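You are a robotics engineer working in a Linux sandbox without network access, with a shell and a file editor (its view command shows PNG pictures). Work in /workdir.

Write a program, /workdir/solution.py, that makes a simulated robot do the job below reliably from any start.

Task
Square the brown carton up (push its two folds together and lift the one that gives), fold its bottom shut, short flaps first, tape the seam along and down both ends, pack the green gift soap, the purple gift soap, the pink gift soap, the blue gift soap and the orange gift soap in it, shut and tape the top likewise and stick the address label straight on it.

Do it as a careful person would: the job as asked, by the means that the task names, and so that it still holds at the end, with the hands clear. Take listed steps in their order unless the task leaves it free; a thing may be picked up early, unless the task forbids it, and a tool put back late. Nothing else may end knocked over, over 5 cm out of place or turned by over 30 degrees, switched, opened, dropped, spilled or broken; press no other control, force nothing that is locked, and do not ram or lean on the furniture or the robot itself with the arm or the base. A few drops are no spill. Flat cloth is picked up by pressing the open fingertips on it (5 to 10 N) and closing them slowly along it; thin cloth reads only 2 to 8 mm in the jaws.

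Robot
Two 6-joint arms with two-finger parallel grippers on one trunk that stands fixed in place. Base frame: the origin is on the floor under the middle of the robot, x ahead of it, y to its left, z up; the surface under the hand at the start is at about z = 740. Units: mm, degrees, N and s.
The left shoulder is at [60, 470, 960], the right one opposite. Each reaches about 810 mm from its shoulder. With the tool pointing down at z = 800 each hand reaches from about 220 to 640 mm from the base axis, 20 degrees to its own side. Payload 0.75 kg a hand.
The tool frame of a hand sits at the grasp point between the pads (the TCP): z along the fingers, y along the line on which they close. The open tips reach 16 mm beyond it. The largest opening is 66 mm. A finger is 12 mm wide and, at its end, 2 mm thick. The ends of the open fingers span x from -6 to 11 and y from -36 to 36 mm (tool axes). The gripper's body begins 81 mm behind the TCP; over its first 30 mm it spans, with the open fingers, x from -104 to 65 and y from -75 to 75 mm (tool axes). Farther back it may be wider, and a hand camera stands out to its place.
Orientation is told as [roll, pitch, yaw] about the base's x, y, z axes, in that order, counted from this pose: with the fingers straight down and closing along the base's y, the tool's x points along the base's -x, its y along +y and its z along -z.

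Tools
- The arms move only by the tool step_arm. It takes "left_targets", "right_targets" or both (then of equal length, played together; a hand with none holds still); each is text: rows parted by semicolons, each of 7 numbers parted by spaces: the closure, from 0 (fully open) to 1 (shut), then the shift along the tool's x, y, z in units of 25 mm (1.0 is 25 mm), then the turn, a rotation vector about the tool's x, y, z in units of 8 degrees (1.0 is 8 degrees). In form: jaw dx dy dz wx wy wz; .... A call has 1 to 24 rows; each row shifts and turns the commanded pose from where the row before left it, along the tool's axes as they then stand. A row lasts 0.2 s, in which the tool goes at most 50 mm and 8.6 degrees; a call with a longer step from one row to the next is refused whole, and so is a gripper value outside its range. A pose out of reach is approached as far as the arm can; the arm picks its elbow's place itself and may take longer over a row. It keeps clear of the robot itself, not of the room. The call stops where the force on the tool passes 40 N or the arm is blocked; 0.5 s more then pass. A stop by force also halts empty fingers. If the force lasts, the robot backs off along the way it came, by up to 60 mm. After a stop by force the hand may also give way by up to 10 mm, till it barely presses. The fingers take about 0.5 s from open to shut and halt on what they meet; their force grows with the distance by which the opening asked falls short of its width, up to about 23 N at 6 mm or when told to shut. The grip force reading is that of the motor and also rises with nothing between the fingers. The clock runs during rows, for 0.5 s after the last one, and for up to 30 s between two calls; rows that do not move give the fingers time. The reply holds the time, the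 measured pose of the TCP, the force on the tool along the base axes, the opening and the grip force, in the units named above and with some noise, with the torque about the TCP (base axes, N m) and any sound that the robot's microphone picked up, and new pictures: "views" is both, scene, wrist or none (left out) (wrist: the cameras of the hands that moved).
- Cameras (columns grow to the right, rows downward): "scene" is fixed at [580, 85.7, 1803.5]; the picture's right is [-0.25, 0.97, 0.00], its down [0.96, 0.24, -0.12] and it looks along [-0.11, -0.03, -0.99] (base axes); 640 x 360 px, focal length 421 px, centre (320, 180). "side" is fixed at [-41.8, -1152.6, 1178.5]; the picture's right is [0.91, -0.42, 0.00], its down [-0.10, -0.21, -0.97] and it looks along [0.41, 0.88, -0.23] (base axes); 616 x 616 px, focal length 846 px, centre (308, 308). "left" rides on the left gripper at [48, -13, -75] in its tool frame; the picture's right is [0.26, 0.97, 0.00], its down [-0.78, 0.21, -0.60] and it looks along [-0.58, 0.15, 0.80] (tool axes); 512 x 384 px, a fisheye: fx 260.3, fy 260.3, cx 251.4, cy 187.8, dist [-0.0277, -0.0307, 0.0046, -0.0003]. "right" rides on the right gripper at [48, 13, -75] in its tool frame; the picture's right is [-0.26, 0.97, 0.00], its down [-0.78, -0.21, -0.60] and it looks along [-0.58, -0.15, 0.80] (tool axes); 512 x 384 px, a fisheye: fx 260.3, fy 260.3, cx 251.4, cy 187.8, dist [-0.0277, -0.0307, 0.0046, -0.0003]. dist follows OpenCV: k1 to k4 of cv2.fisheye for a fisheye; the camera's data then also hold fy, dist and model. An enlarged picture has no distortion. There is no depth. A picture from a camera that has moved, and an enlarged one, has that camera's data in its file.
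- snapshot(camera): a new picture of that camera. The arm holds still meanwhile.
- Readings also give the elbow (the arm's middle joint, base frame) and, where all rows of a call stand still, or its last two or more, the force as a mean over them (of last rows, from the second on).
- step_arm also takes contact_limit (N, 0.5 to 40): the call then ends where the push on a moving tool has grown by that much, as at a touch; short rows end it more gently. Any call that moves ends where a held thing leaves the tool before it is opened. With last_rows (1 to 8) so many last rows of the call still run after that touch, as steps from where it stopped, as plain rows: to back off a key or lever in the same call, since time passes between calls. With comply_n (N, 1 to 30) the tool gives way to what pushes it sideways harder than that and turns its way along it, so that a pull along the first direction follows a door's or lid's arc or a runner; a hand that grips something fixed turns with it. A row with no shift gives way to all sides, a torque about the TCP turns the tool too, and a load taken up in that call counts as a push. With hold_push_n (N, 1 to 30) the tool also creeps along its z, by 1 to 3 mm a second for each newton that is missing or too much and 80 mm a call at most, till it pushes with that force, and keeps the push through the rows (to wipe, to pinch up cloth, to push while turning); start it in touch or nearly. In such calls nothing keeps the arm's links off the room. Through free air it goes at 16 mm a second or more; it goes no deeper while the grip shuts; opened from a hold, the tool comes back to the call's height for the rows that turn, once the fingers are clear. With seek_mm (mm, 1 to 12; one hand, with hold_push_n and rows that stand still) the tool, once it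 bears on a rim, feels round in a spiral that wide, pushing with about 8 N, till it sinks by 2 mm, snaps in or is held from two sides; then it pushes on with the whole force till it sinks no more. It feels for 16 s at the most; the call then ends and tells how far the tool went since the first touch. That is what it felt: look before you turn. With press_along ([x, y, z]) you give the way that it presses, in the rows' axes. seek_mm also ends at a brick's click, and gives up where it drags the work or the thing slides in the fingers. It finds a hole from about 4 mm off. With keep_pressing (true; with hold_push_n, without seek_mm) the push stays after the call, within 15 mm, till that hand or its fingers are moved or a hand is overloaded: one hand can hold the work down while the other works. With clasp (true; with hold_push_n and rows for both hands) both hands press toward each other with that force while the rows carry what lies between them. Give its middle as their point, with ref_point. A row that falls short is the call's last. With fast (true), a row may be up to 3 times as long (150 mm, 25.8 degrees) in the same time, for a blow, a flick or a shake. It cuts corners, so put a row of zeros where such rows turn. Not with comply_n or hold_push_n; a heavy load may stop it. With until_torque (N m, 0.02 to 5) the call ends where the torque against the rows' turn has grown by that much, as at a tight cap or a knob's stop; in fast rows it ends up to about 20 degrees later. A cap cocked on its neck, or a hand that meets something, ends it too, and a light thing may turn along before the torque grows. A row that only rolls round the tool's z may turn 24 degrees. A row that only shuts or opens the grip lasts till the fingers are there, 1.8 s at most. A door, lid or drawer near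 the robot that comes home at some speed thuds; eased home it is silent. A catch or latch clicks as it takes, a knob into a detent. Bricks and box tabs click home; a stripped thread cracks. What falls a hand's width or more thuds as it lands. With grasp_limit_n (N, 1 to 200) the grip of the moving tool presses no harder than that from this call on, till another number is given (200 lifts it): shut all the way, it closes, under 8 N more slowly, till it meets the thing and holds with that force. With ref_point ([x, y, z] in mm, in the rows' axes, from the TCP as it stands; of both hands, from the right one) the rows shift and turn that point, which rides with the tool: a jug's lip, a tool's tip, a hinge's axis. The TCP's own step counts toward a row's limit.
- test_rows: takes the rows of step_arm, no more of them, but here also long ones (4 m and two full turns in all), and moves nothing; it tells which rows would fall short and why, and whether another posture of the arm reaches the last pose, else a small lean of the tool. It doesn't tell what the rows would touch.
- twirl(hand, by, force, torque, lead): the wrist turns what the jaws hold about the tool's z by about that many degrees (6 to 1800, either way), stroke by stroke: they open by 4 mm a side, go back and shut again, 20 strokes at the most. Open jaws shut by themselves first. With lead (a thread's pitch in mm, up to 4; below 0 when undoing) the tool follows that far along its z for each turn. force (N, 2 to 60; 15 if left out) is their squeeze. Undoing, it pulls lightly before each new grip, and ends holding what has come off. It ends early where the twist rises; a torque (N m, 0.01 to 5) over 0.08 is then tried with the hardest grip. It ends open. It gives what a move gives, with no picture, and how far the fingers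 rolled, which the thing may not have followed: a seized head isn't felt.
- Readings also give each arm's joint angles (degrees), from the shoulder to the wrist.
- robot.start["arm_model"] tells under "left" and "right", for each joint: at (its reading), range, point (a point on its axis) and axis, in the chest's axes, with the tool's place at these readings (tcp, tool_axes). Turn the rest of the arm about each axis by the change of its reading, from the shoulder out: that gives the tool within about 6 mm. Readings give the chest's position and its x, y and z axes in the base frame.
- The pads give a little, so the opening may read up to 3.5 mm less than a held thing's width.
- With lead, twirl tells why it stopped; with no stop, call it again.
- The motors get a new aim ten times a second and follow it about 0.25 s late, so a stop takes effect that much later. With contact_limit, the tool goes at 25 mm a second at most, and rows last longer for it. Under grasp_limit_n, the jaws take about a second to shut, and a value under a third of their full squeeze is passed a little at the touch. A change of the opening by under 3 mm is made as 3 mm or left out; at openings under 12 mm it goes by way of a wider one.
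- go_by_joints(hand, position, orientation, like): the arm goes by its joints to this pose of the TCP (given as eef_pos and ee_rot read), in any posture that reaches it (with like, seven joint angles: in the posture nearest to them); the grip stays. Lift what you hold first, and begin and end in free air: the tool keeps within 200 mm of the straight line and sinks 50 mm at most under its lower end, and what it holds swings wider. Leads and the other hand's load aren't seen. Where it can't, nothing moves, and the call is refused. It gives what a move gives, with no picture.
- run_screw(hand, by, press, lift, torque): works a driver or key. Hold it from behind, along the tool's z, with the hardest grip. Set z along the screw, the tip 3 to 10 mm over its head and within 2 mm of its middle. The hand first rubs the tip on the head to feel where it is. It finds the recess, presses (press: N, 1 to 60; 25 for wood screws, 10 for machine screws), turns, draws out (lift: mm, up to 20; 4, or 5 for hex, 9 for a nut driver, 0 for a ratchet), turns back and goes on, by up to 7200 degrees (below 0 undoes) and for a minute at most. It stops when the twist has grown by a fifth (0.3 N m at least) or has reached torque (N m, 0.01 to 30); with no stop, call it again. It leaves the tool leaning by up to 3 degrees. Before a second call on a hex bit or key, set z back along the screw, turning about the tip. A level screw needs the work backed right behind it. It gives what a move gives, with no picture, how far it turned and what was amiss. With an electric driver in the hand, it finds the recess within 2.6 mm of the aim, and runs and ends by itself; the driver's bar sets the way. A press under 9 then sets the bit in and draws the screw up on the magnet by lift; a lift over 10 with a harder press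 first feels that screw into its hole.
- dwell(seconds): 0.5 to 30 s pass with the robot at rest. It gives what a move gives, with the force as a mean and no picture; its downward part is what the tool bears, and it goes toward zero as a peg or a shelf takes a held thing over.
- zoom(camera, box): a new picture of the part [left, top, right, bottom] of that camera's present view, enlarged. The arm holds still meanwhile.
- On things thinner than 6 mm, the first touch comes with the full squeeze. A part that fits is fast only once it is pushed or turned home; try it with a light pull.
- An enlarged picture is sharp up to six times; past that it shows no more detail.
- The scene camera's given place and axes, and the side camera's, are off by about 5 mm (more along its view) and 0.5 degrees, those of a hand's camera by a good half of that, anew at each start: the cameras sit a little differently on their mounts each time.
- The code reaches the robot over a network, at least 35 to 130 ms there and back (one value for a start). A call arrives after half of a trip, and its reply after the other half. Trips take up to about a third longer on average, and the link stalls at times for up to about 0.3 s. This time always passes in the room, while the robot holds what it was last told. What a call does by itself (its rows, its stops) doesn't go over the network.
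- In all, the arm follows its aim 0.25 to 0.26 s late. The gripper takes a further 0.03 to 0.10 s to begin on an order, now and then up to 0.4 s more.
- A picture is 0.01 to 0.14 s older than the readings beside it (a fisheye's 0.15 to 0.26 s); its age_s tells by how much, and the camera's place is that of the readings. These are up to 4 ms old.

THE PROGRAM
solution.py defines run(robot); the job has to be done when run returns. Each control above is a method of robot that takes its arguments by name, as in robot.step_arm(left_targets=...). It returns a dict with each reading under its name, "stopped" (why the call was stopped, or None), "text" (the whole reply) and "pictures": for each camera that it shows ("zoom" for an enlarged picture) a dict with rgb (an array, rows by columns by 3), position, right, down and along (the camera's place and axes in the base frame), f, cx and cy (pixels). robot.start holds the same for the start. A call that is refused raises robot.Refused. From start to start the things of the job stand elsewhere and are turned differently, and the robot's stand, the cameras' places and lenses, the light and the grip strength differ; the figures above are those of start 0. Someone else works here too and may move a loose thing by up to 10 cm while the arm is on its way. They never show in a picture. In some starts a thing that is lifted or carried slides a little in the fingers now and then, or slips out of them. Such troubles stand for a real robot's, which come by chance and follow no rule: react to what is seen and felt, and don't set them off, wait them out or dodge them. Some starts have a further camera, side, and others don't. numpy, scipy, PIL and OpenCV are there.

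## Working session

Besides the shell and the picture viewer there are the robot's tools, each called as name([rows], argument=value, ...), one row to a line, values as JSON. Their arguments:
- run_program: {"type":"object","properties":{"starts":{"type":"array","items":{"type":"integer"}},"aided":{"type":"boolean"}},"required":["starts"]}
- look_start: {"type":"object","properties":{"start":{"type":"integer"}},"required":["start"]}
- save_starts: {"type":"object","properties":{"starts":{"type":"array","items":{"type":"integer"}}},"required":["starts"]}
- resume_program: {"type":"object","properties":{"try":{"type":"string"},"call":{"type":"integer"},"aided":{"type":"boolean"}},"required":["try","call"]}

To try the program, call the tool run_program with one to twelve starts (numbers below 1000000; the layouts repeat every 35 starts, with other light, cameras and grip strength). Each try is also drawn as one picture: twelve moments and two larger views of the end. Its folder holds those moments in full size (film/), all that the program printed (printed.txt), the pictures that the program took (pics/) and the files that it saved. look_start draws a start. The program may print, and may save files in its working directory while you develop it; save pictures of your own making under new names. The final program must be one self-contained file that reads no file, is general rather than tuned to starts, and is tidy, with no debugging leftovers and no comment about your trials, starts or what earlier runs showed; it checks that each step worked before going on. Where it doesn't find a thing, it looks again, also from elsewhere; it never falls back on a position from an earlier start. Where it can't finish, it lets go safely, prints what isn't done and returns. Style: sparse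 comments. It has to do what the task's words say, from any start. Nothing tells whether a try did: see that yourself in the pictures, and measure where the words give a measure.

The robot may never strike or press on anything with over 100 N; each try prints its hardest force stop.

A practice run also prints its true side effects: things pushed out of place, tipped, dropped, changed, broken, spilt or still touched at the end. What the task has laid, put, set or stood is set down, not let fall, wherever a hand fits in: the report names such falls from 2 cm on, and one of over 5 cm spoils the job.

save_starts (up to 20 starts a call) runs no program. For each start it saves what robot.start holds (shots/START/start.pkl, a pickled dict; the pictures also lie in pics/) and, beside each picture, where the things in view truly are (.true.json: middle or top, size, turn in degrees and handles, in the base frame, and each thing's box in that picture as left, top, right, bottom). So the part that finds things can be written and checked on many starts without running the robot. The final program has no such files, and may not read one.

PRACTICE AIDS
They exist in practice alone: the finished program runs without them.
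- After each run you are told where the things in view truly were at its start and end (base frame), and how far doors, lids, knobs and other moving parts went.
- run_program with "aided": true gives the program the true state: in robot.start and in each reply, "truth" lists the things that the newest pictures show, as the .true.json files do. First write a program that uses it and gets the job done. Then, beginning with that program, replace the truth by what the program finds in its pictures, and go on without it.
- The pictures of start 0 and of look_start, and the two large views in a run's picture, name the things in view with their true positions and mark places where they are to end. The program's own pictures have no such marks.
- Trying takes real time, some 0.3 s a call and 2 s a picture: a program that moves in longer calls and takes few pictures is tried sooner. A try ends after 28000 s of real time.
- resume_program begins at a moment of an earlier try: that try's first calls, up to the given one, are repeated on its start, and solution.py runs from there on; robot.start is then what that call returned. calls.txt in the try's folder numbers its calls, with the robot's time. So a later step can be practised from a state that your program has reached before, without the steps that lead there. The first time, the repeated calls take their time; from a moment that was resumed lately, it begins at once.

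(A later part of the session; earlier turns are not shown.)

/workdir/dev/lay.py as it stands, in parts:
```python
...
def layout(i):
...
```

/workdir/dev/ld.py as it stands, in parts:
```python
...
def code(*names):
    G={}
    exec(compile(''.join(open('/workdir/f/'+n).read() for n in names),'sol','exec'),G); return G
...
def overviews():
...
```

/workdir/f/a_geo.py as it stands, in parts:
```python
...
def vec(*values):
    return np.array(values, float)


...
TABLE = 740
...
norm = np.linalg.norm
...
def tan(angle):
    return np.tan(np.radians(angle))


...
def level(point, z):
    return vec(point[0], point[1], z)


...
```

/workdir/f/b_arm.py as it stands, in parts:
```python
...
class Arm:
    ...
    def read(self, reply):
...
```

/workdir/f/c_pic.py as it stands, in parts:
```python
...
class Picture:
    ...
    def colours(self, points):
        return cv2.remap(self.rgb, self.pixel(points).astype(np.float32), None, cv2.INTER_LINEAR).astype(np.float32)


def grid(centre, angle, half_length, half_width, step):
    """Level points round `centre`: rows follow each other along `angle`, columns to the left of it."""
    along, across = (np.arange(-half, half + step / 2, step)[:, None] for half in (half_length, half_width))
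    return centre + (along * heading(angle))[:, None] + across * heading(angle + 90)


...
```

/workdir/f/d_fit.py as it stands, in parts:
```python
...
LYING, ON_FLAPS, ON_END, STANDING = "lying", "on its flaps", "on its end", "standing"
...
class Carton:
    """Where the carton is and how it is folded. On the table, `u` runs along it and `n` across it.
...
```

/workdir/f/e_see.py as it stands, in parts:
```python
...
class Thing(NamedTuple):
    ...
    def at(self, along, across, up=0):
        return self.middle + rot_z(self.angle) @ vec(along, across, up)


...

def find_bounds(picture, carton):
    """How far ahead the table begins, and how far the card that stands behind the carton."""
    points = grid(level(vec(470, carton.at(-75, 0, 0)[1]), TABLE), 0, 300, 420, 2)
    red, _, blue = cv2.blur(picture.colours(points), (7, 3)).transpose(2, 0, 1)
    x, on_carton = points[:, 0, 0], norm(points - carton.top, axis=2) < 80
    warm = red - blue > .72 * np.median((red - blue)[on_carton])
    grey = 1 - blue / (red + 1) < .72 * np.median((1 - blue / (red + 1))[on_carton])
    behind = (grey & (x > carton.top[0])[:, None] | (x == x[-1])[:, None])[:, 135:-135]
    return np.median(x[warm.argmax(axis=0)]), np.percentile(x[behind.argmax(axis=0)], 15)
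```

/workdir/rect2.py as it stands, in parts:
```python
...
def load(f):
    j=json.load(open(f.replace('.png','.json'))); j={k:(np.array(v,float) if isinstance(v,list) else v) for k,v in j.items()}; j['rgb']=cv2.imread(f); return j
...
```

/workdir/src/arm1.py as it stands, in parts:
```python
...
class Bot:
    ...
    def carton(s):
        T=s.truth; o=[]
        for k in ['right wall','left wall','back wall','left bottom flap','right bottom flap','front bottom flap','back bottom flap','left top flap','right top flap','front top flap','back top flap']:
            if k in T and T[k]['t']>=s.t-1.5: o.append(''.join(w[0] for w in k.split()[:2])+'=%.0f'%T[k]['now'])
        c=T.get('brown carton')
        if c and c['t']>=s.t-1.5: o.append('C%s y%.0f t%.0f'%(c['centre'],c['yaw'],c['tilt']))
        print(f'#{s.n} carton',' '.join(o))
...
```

```bash
cd /workdir && ls runs/033_start20 | head; for r in 033 034 035; do echo "== $r"; awk '/^def run/,0' runs/${r}_start20/solution.py; grep -v "^MARK" runs/${r}_start20/printed.txt | cut -c1-170 | head -24; done
```

```text
calls.txt
film
film.png
pics
printed.txt
solution.py
state.pkl
== 033
def run(robot):
    b=begin(robot,('032_start20',68)); b.R.rest()
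    C=A(470,65,740)
    def look(tag):
        b.zoom('side',C+[-30,-50,90],480); b.carton(); b.show(tag)
    b.move('right',(b.R.gX+[0,0,1],)) if 0 else 0
    RR=frame(aim(88,60)[:,2],A(0,0,1)); d=A(0,1,0); K=A(412,-183,740)
    b.jump('right',K+[0,-15,130],RR); print(b.R.q)
    b.go('right',(K-d*15+[0,0,20],),v=60); b.go('right',(K-d*15+[0,0,4.5],),v=15); b.show('dn','right')
    b.move('left',(A(374,43,742.5),None,None,[0,0,-10]),v=15); b.show('down','left')
    p0=K+[0,0,4.5]
    b.move('right',(p0,),(None,None,None,[0,3,0]),v=15); b.show('in','right'); mark(b)
    p0=b.R.X.copy()
    def arc(t): return (p0+A(0,150*(np.cos(np.radians(2))-np.cos(np.radians(t))),150*(np.sin(np.radians(t))-np.sin(np.radians(2)))),)
    t0=2
    for t1 in (10,25,45,60,75,90):
        b.move('right',*[arc(t) for t in np.linspace(t0,t1,5)[1:]],v=30); t0=t1
        look(t1); mark(b)
[ 29.   18.3 105.4  35.2  47.9   9. ]
#74 dn r X [ 412.7 -197.4  744.6] err [0.7 0.6 0.1] F [ 0.   0.3 -7. ] gap 65.9
#75 down l X [373.8  43.5 743. ] err [-0.2  0.5  0.5] F [-2.9  3.1  9.2] gap 0.0
#76 in r X [ 412.  -180.8  744.4] err [-0.   2.2 -0.1] F [-3.1 -5.2  4.4] gap 65.9
#78 carton rw=9 lw=9 bw=171 lb=0 rb=1 fb=-0 bb=-1 rt=-0 C[503.0, 74.0, 742.0] y-91 t0
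#78 10 l X [373.8  43.4 743. ] err [-0.2  0.4  0.5] F [-3.6  3.   9.2] gap 0.0
#78 10 r X [ 411.9 -178.7  763.9] err [-0.1 -0.1 -1.4] F [ 1.4 -1.4 -9.6] gap 65.9
#80 carton rw=24 lw=24 bw=156 lb=0 rb=2 fb=-0 bb=-1 rt=-0
#80 25 l X [374.2  43.4 743.1] err [0.2 0.4 0.6] F [-2.   3.5  8.7] gap 0.0
#80 25 r X [ 412.6 -168.2  800.6] err [ 0.6 -1.4 -2. ] F [ 0.9 -4.6 -8.3] gap 65.9
#82 carton rw=45 lw=45 bw=135 lb=0 rb=3 fb=-0 bb=-1 rt=-0 bt=0 C[503.0, 75.0, 742.0] y-90 t0
#82 45 l X [374.2  43.3 743.1] err [0.2 0.3 0.6] F [-1.6  5.9  8. ] gap 0.0
#82 45 r X [ 412.3 -136.   845.2] err [ 0.3  0.9 -0.1] F [ 2.9 -1.1 -7.5] gap 65.9
#84 carton rw=62 lw=62 bw=118 lb=0 rb=3 fb=-0 bb=-1 rt=-0 C[503.0, 75.0, 742.0] y-90 t0
#84 60 l X [374.2  43.3 743.1] err [0.2 0.3 0.6] F [-2.7  6.3  8.4] gap 0.0
#84 60 r X [ 411.5 -102.5  870.2] err [-0.5  3.3  1.1] F [-8.6 -9.3 -0.4] gap 65.9
#86 carton rw=77 lw=77 bw=103 lb=0 rb=3 fb=-0 bb=-1 rt=-0 C[503.0, 75.0, 743.0] y-90 t0
#86 75 l X [374.2  43.3 743.1] err [0.2 0.3 0.6] F [-2.7  6.4  9. ] gap 0.0
#86 75 r X [410.2 -66.9 884.8] err [-1.8  2.8  0.7] F [ -8.9 -10.4   0.1] gap 65.9
#88 carton rw=94 lw=94 bw=86 lb=0 rb=3 fb=-0 bb=-1 bt=0 C[503.0, 75.0, 742.0] y-90 t0
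#88 90 l X [374.2  43.3 743.1] err [0.2 0.3 0.6] F [-2.1  5.4  8.6] gap 0.0
#88 90 r X [408.2 -26.5 890.5] err [-3.8  4.3  1.3] F [ -9.7 -11.2  -1. ] gap 65.9
== 034
def run(robot):
    b=begin(robot,('033_start20',88))
    C=A(470,65,740)
    def look(tag):
        b.zoom('side',C+[-30,-20,90],480); b.carton(); b.show(tag,'right')
    Aa=A(412,-35,743.5)
    def arc(t,r=138): t=np.radians(t); return (Aa+A(0,-r*np.cos(t)-4*np.sin(t),r*np.sin(t)-4*np.cos(t)),)
    b.move('right',(None,None,None,[0,0,0]))
    t0=90
    for t1 in (80,65,50,100,85,65,115,95,75,130,105,85):
        b.move('right',*[arc(t,148 if t1==80 and t>85 else 138) for t in np.linspace(t0,t1,8)[1:]],v=60); t0=t1
        b.grip('right',0,rows=5); look(t1); mark(b)
#92 carton rw=78 lw=78 bw=102 lb=0 rb=3 fb=-0 bb=-1 rt=-0 C[504.0, 75.0, 742.0] y-90 t0
#92 80 r X [414.5 -63.5 878.5] err [ 2.5 -0.6 -0.2] F [11.5 10.7 -4. ] gap 65.9
#95 carton rw=63 lw=63 bw=117 lb=0 rb=2 fb=-0 bb=-1 rt=-0 C[504.0, 75.0, 742.0] y-90 t0
#95 65 r X [413.3 -98.  866.1] err [ 1.3 -1.  -0.7] F [10.2  8.2 -3.6] gap 65.9
#98 carton rw=49 lw=49 bw=131 lb=0 rb=2 fb=-0 bb=-1 rt=-0 C[504.0, 75.0, 742.0] y-90 t0
#98 50 r X [ 413.3 -127.1  845.8] err [ 1.3 -0.3 -0.8] F [11.1  8.2 -4.1] gap 65.9
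#101 carton rw=98 bw=82 lb=0 rb=2 fb=-0 bb=-1 rt=-0 bt=0 C[504.0, 75.0, 742.0] y-90 t0
#101 100 r X [415.4 -17.6 880.5] err [ 3.4 -2.6  0.4] F [-10.7 -12.2  -0.5] gap 65.9
#104 carton rw=83 lw=83 bw=97 lb=0 rb=2 fb=-0 bb=-1 rt=-0 C[504.0, 75.0, 742.0] y-90 t0
#104 85 r X [413.7 -53.4 879. ] err [ 1.7 -2.4 -1.7] F [12.7 11.7 -2.9] gap 65.9
#107 carton rw=63 lw=63 bw=117 lb=0 rb=2 fb=-0 bb=-1 rt=-0 C[504.0, 75.0, 742.0] y-90 t0
#107 65 r X [413.5 -97.9 865.7] err [ 1.5 -0.9 -1.1] F [11.9  9.6 -3.5] gap 65.9
#110 carton rw=113 bw=67 lb=0 rb=2 fb=-0 bb=-1 rt=-0 bt=0 C[504.0, 75.0, 742.0] y-90 t0
#110 115 r X [415.5  17.4 871.4] err [ 3.5 -2.3  1.2] F [-11.1 -14.1  -0.1] gap 65.9
#113 carton rw=94 bw=86 lb=0 rb=2 fb=-0 bb=-1 rt=-0 bt=0 C[504.0, 75.0, 742.0] y-90 t0
#113 95 r X [413.9 -27.5 881.4] err [ 1.9 -0.5  0. ] F [12.9 13.2 -1.7] gap 65.9
#116 carton rw=74 lw=74 bw=106 lb=0 rb=2 fb=-0 bb=-1 rt=-0 C[504.0, 75.0, 742.0] y-90 t0
#116 75 r X [413.2 -75.3 875.8] err [ 1.2 -0.7 -0. ] F [11.8 10.8 -2.8] gap 65.9
#119 carton rw=128 bw=52 lb=0 rb=2 fb=-0 bb=-1 rt=-0 bt=0 C[504.0, 75.0, 742.0] y-90 t0
#119 130 r X [416.8  47.1 852.8] err [ 4.8 -3.6  1. ] F [-11.8 -15.9   0.3] gap 65.9
#122 carton rw=104 bw=76 lb=0 rb=2 fb=-0 bb=-1 rt=-0 bt=0 C[504.0, 75.0, 742.0] y-90 t0
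#122 105 r X [413.4  -3.5 877.9] err [ 1.4 -0.4  0.1] F [13.7 14.8 -1.8] gap 65.9
#125 carton rw=84 lw=84 bw=96 lb=0 rb=2 fb=-0 bb=-1 rt=-0 C[504.0, 75.0, 742.0] y-90 t0
#125 85 r X [413.3 -51.5 880.7] err [ 1.3 -0.5  0.1] F [12.7 12.2 -2. ] gap 65.9
== 035
def run(robot):
    b=begin(robot,('034_start20',125))
    C=A(470,65,740)
    def look(tag):
        b.zoom('side',C+[-30,-20,90],480); b.carton()
    Aa=A(412,-35,743.5)
    def arc(t,r=138): t=np.radians(t); return (Aa+A(0,-r*np.cos(t)-4*np.sin(t),r*np.sin(t)-4*np.cos(t)),)
    t0=85
    for t1 in (65,45,25,145,100,70,40,160,110,80,50):
        b.move('right',*[arc(t,138) for t in np.linspace(t0,t1,12)[1:]],v=80); t0=t1
        b.grip('right',0,rows=5); look(t1); mark(b,t1)
#128 carton rw=74 lw=74 bw=106 lb=0 rb=2 fb=-0 bb=-1 rt=-0 C[504.0, 75.0, 742.0] y-90 t0
#131 carton rw=62 lw=62 bw=118 lb=0 rb=-1 fb=-0 bb=7 rt=-0 C[504.0, 75.0, 742.0] y-90 t0
#134 carton rw=34 lw=34 bw=146 lb=0 rb=-2 fb=0 bb=3 rt=-0 C[504.0, 76.0, 742.0] y-90 t0
#137 carton rw=135 lw=135 bw=45 lb=0 rb=4 fb=-1 bb=2 rt=-0 C[511.0, 91.0, 742.0] y-87 t0
#140 carton rw=91 bw=89 lb=0 rb=2 fb=0 bb=2 rt=-0 bt=0 C[506.0, 94.0, 742.0] y-90 t0
#143 carton rw=86 lw=86 bw=94 lb=0 rb=2 fb=0 bb=2 rt=-0 C[506.0, 94.0, 742.0] y-90 t0
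#146 carton rw=86 lw=86 bw=94 lb=0 rb=2 fb=0 bb=2 rt=-0 C[506.0, 94.0, 742.0] y-90 t0
#149 carton rw=135 lw=135 bw=45 lb=5 rb=6 fb=-3 bb=-2 rt=-0 C[525.0, 117.0, 743.0] y-91 t1
#152 carton rw=92 bw=88 lb=1 rb=1 fb=1 bb=1 rt=-0 bt=0 C[514.0, 119.0, 743.0] y-90 t1
#155 carton rw=90 lw=90 bw=90 lb=1 rb=1 fb=1 bb=1 rt=-0 C[514.0, 119.0, 743.0] y-90 t1
#158 carton rw=90 bw=90 lb=1 rb=1 fb=1 bb=1 rt=-0 C[514.0, 119.0, 743.0] y-90 t1
```

```bash
cd /workdir && for r in 039 065 102 103; do echo "== $r"; awk '/^def run/,0' runs/${r}_start20/solution.py; done; for r in 094 095 096; do echo "== $r"; awk '/^def run/,0' runs/${r}_start20/solution.py; done
```

```text
== 039
def run(robot):
    b=begin(robot,('035_start20',146)); H=b.R
    C=A(470,65,740)
    def look(tag):
        b.zoom('side',C+[-50,-20,130],560); b.carton(); b.show(tag,'right')
    b.move('left',(b.L.gX+[-30,0,25],None,None,[0,0,0])); b.move('left',(A(300,330,950),))
    b.move('right',(H.gX+[-20,-40,130],),(A(330,-230,1000),)); look('away')
    H.tip=A(0,0,0)
    R=aim(20,0,-90); P0=A(408,55,896); P1=A(345,-40,972); d=R[:,2]
    poses=[(P0+(P1-P0)*t+[0,0,50*np.sin(np.pi*t)],Ry(90*t)@R) for t in np.linspace(0,1,13)]
    m,T=branches('right',[(P0-d*60,R)]+poses,H.tip)[0]; print(m,T[0],T[-1])
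    S=A(340,-100,1000)
    b.jump('right',S,R,ik('right',S,R,T[0])); b.grip('right',.3); look('jumped')
    b.go('right',(P0-d*70+[0,0,80],),(P0-d*70,)); look('before'); mark(b); b.go('right',(P0,),v=60); look('at')
    b.grip('right',1,rows=5); H.load=.09; look('shut'); mark(b)
    if H.gap<1: return
    b.move('right',(P0+[-15,0,25],)); look('lift')
    b.move('right',*poses[2:7]); look('half')
    b.move('right',*poses[7:]); look('up'); mark(b)
    b.move('right',(P1+[0,0,-14],),v=20); look('down'); mark(b)
== 065
def run(robot):
    b=begin(robot,('039_start20',163)); H=b.R
    C=A(392,-85,740)
    R=aim(20,0,-90); P0=A(408,55,896); P1=A(478,-45,990)
    def pose(t):
        f=np.radians(90*t); P=P0+(P1-P0)*t; P[2]=max(765+218*np.sin(f)+157*np.cos(f),P[2]); return (P,Ry(90*t)@R)
    poses=[pose(t) for t in np.linspace(0,1,13)]
    b.move('right',(P0+[0,0,30],)); b.move('right',*poses[1:])
    C0=A(404,-28,740); R1=poses[-1][1]
    turn=[(C0+(C-C0)*t+Rz(-126*t)@(P1-C0),Rz(-126*t)@R1) for t in np.linspace(0,1,13)]
    b.move('right',*turn[1:]); b.trim('right')
    b.move('right',(H.gX+[0,0,-20],),v=20); b.grip('right',.4); H.load=0; b.move('right',(H.gX-H.gR[:,2]*70,)); 
    b.swing('right',A(400,-280,1030),aim(20,70))
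    B=see_box(b,909); mark(b)
    short_flaps(b,B); B=see_box(b,909); mark(b)
    long_flaps(b,B); B=see_box(b,909); mark(b)
    hold(b,B); B=see_box(b,909); b.v['B']=(*B.C[:2],B.dl,B.top); mark(b)
    take_gun(b,A(364,-334,778),1); mark(b)
    S=[gun_pose(B,-160,60,-20,8),gun_pose(B,-126,-45,-40,8),gun_pose(B,0,13,0,8),gun_pose(B,126,-45,52,8)]
    m,T=branches('right',S,H.tip)[0]; print(m,T)
    way=b.arc('right',A(10,0,90,0,60,-60),T[0]); print(np.array([np.r_[w[0],w[0]-w[1]@H.tip] for w in way[::5]]))
    b.play({'right':way}); b.trim('right'); gunlook(b,B.C+Z*B.top,B.dl,'upright',500); mark(b)
== 102
def run(robot):
    b=begin(robot,('100_start20',649)); B=Box(398.8,-72.4,51,835); H=b.R; L=b.L; G=b.v['LG']
    def look(tag):
        b.zoom('side',B.at(0,-20,10),300); t=b.truth['address label']; d=A(*t['centre'])-B.at(0,0,0)
        print(b.n,tag,'age %.0f'%(b.t-t['t']),A(d@B.u,d@B.n,d[2]),t['yaw']-B.dl,t['tilt'],t['foot_top_z'],'gap',H.gap,'err',H.X-H.gX,L.X-L.gX); mark(b)
    
    RQ=Rz(B.dl-90)@G.T; H.tip=O; Q=B.at(49,-35-24,0); up=lambda a:rv(B.n,-a)@RQ
    R=aim(-62,46); L.tip=TIP; L.jaw=1; reach(b,'left',[(B.at(-25,30,70),R),(B.at(-25,-30,0),R)])
    b.go('right',(Q+Z*45,up(10))); b.go('right',(Q+Z*28,),v=30); b.go('right',(Q+Z*14,),v=30); look('14')
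    b.go('left',(B.at(-25,-32,30),)); b.move('left',(B.at(-25,-32,0),None,None,-Z*8),v=30); look('pinned')
    b.grip('right',.85,rows=3); look('open'); b.move('right',(H.gX-H.gR[:,2]*25,),v=20); look('out')
    b.move('right',(H.gX-H.gR[:,2]*25,),v=30); b.move('right',(H.gX+Z*60,)); look('away'); b.zoom('scene',B.at(0,0,0),220)
    b.move('left',(L.gX+Z*40,None,None,O),(B.at(0,90,80),)); look('free'); b.zoom('scene',B.at(0,0,0),220)
== 103
def run(robot):
    b=begin(robot,('102_start20',672)); B=Box(398.8,-72.4,51,835); H=b.R; L=b.L
    def look(tag):
        b.zoom('side',B.at(0,-20,10),240); t=b.truth['address label']; d=A(*t['centre'])-B.at(0,0,0)
        print(b.n,tag,'age %.0f'%(b.t-t['t']),A(d@B.u,d@B.n,d[2]),t['yaw']-B.dl,t['tilt'],t['foot_top_z'],'err',H.X-H.gX,H.F); b.carton()
    b.move('left',(B.at(30,200,100),))
    b.move('right',(H.gX+Z*90,)); H.tip=TIP; H.jaw=1; R=aim(B.dl,72); reach(b,'right',[(B.at(0,-42,90),R),(B.at(0,-42,0),R)])
    b.go('right',(B.at(-10,-50,15),)); b.move('right',(B.at(-10,-50,0),None,None,-Z*7),v=30); look('down')
    for way in ([(55,-50)],[(55,-30),(-45,-30)],[(-45,-10),(55,-10)],[(55,-70),(-45,-70),(-45,-50),(0,-50)]):
        b.move('right',*[(B.at(a,c,0),) for a,c in way],v=50); look('wipe')
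    b.move('right',(H.gX+Z*60,None,None,O),(B.at(0,-150,100),)); look('free'); b.zoom('scene',B.at(0,0,0),200); mark(b)
== 094
def run(robot):
    b=begin(robot,('092_start20',535)); B=Box(*b.v['B'])
    last_flap(b,B); b.zoom('side',B.at(0,0,20),400); B=see_box(b,835); mark(b)
    if b.truth['back top flap']['now']<40: return
    hold(b,B); B=see_box(b,835); b.v['B']=(*B.C[:2],B.dl,B.top); mark(b)
    if b.truth['back top flap']['now']<80: return
    b.zoom('scene',A(420,-340,770),350); g=b.truth['red tape gun']
    take_gun(b,A(*g['handles'][0]),g['yaw']); mark(b)
    tape(b,B)
== 095
def run(robot):
    b=begin(robot,('092_start20',535)); B=Box(*b.v['B'])
    last_flap(b,B); b.zoom('side',B.at(0,0,20),400); B=see_box(b,835); mark(b)
    if b.truth['back top flap']['now']<40: return
    hold(b,B); B=see_box(b,835); b.v['B']=(*B.C[:2],B.dl,B.top); mark(b)
    if b.truth['back top flap']['now']<80: return
    b.zoom('scene',A(420,-340,770),350); g=b.truth['red tape gun']
    take_gun(b,A(*g['handles'][0]),g['yaw']); mark(b)
    tape(b,B)
== 096
def run(robot):
    b=begin(robot,('092_start20',532)); B=Box(*b.v['B'])
    last_flap(b,B); b.zoom('side',B.at(0,0,20),400); B=see_box(b,835); mark(b)
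    if b.truth['back top flap']['now']<40: return
    hold(b,B); B=see_box(b,835); b.v['B']=(*B.C[:2],B.dl,B.top); mark(b)
    if b.truth['back top flap']['now']<80: return
    b.zoom('scene',A(420,-340,770),350); g=b.truth['red tape gun']
    take_gun(b,A(*g['handles'][0]),g['yaw']); mark(b)
    tape(b,B)
```

```bash
cd /workdir && python3 - <<'E'
s=open('f/e_see.py').read()
i=s.index('def find_bounds')
s=s[:i]+'''def find_bounds(picture, carton):
    """How far ahead the table begins, and the foot of the card that stands behind the carton."""
    middle = level(vec(470, carton.at(-75, 0, 0)[1]), TABLE)
    points = grid(middle, 0, 300, 420, 2)
    red, _, blue = cv2.blur(picture.colours(points), (7, 3)).transpose(2, 0, 1)
    x, on_carton = points[:, 0, 0], norm(points - carton.top, axis=2) < 80
    warm = red - blue > .72 * np.median((red - blue)[on_carton])
    grey = 1 - blue / (red + 1) < .72 * np.median((1 - blue / (red + 1))[on_carton])
    grey &= (x > carton.top[0] + 60)[:, None]
    grey[-1] = True
    foot, beside = x[grey.argmax(axis=0)][130:-130], points[0, 130:-130, 1] - middle[1]
    lines = np.array(list(product(x, np.arange(-15, 16))))
    near = np.maximum(4 - np.abs(lines[:, :1] - tan(lines[:, 1:]) * beside - foot), 0)
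    ahead, angle = lines[(near * (foot < x[-1])).sum(axis=1).argmax()]
    return np.median(x[warm.argmax(axis=0)]), Thing(vec(ahead, middle[1], TABLE), angle)


'''
open('f/e_see.py','w').write(s)
E
cd dev; cat > v6.py <<'E'
from ld import *
from lay import layout
G=code('a_geo.py','b_arm.py','c_pic.py','d_fit.py','e_see.py'); globals().update(G)
O=overviews(); out={}
for s in range(35):
    L=layout(s); p=Picture(O[s] if s in O else pickle.load(open(f'../shots/{s}/start.pkl','rb'))['pictures']['scene'])
    c=Carton(LYING,L['c'],L['yaw']+90,2); E,card=find_bounds(p,c); lx=L['label'][0]
    E2=min((208,258,308),key=lambda e:abs(e-E)); out[s]=(E2,tuple(card.middle),card.angle)
    print(f"{s}{'*'*(s in O)} E{E:.0f} l{lx-E2:.0f} c{card.middle[0]-E2:.0f} a{card.angle:.0f}",end=' | ')
pickle.dump(out,open('bounds.pkl','wb'))
E
python3 v6.py
```

```text
0* E300 l127 c376 a0 | 1* E212 l117 c384 a0 | 2* E242 l152 c350 a4 | 3 E270 l104 c366 a-2 | 4 E262 l122 c368 a6 | 5* E296 l113 c358 a2 | 6* E308 l109 c386 a0 | 7 E256 l116 c380 a0 | 8 E262 l132 c386 a1 | 9 E178 l215 c476 a1 | 10* E258 l108 c380 a0 | 11 E308 l138 c382 a0 | 12 E266 l118 c390 a0 | 13* E266 l110 c390 a0 | 14 E304 l110 c344 a-3 | 15 E202 l135 c378 a0 | 16 E212 l119 c264 a0 | 17 E196 l159 c520 a0 | 18* E220 l123 c396 a0 | 19 E314 l122 c392 a0 | 20 E254 l114 c378 a0 | 21 E264 l113 c218 a0 | 22* E318 l111 c382 a3 | 23 E264 l106 c372 a0 | 24* E214 l110 c392 a0 | 25 E210 l123 c378 a0 | 26 E258 l107 c378 a2 | 27* E210 l127 c364 a0 | 28* E312 l130 c388 a0 | 29 E204 l110 c356 a9 | 30* E204 l121 c378 a0 | 31* E264 l127 c384 a0 | 32* E216 l111 c354 a-8 | 33* E296 l108 c332 a5 | 34 E206 l157 c350 a7 | 
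```

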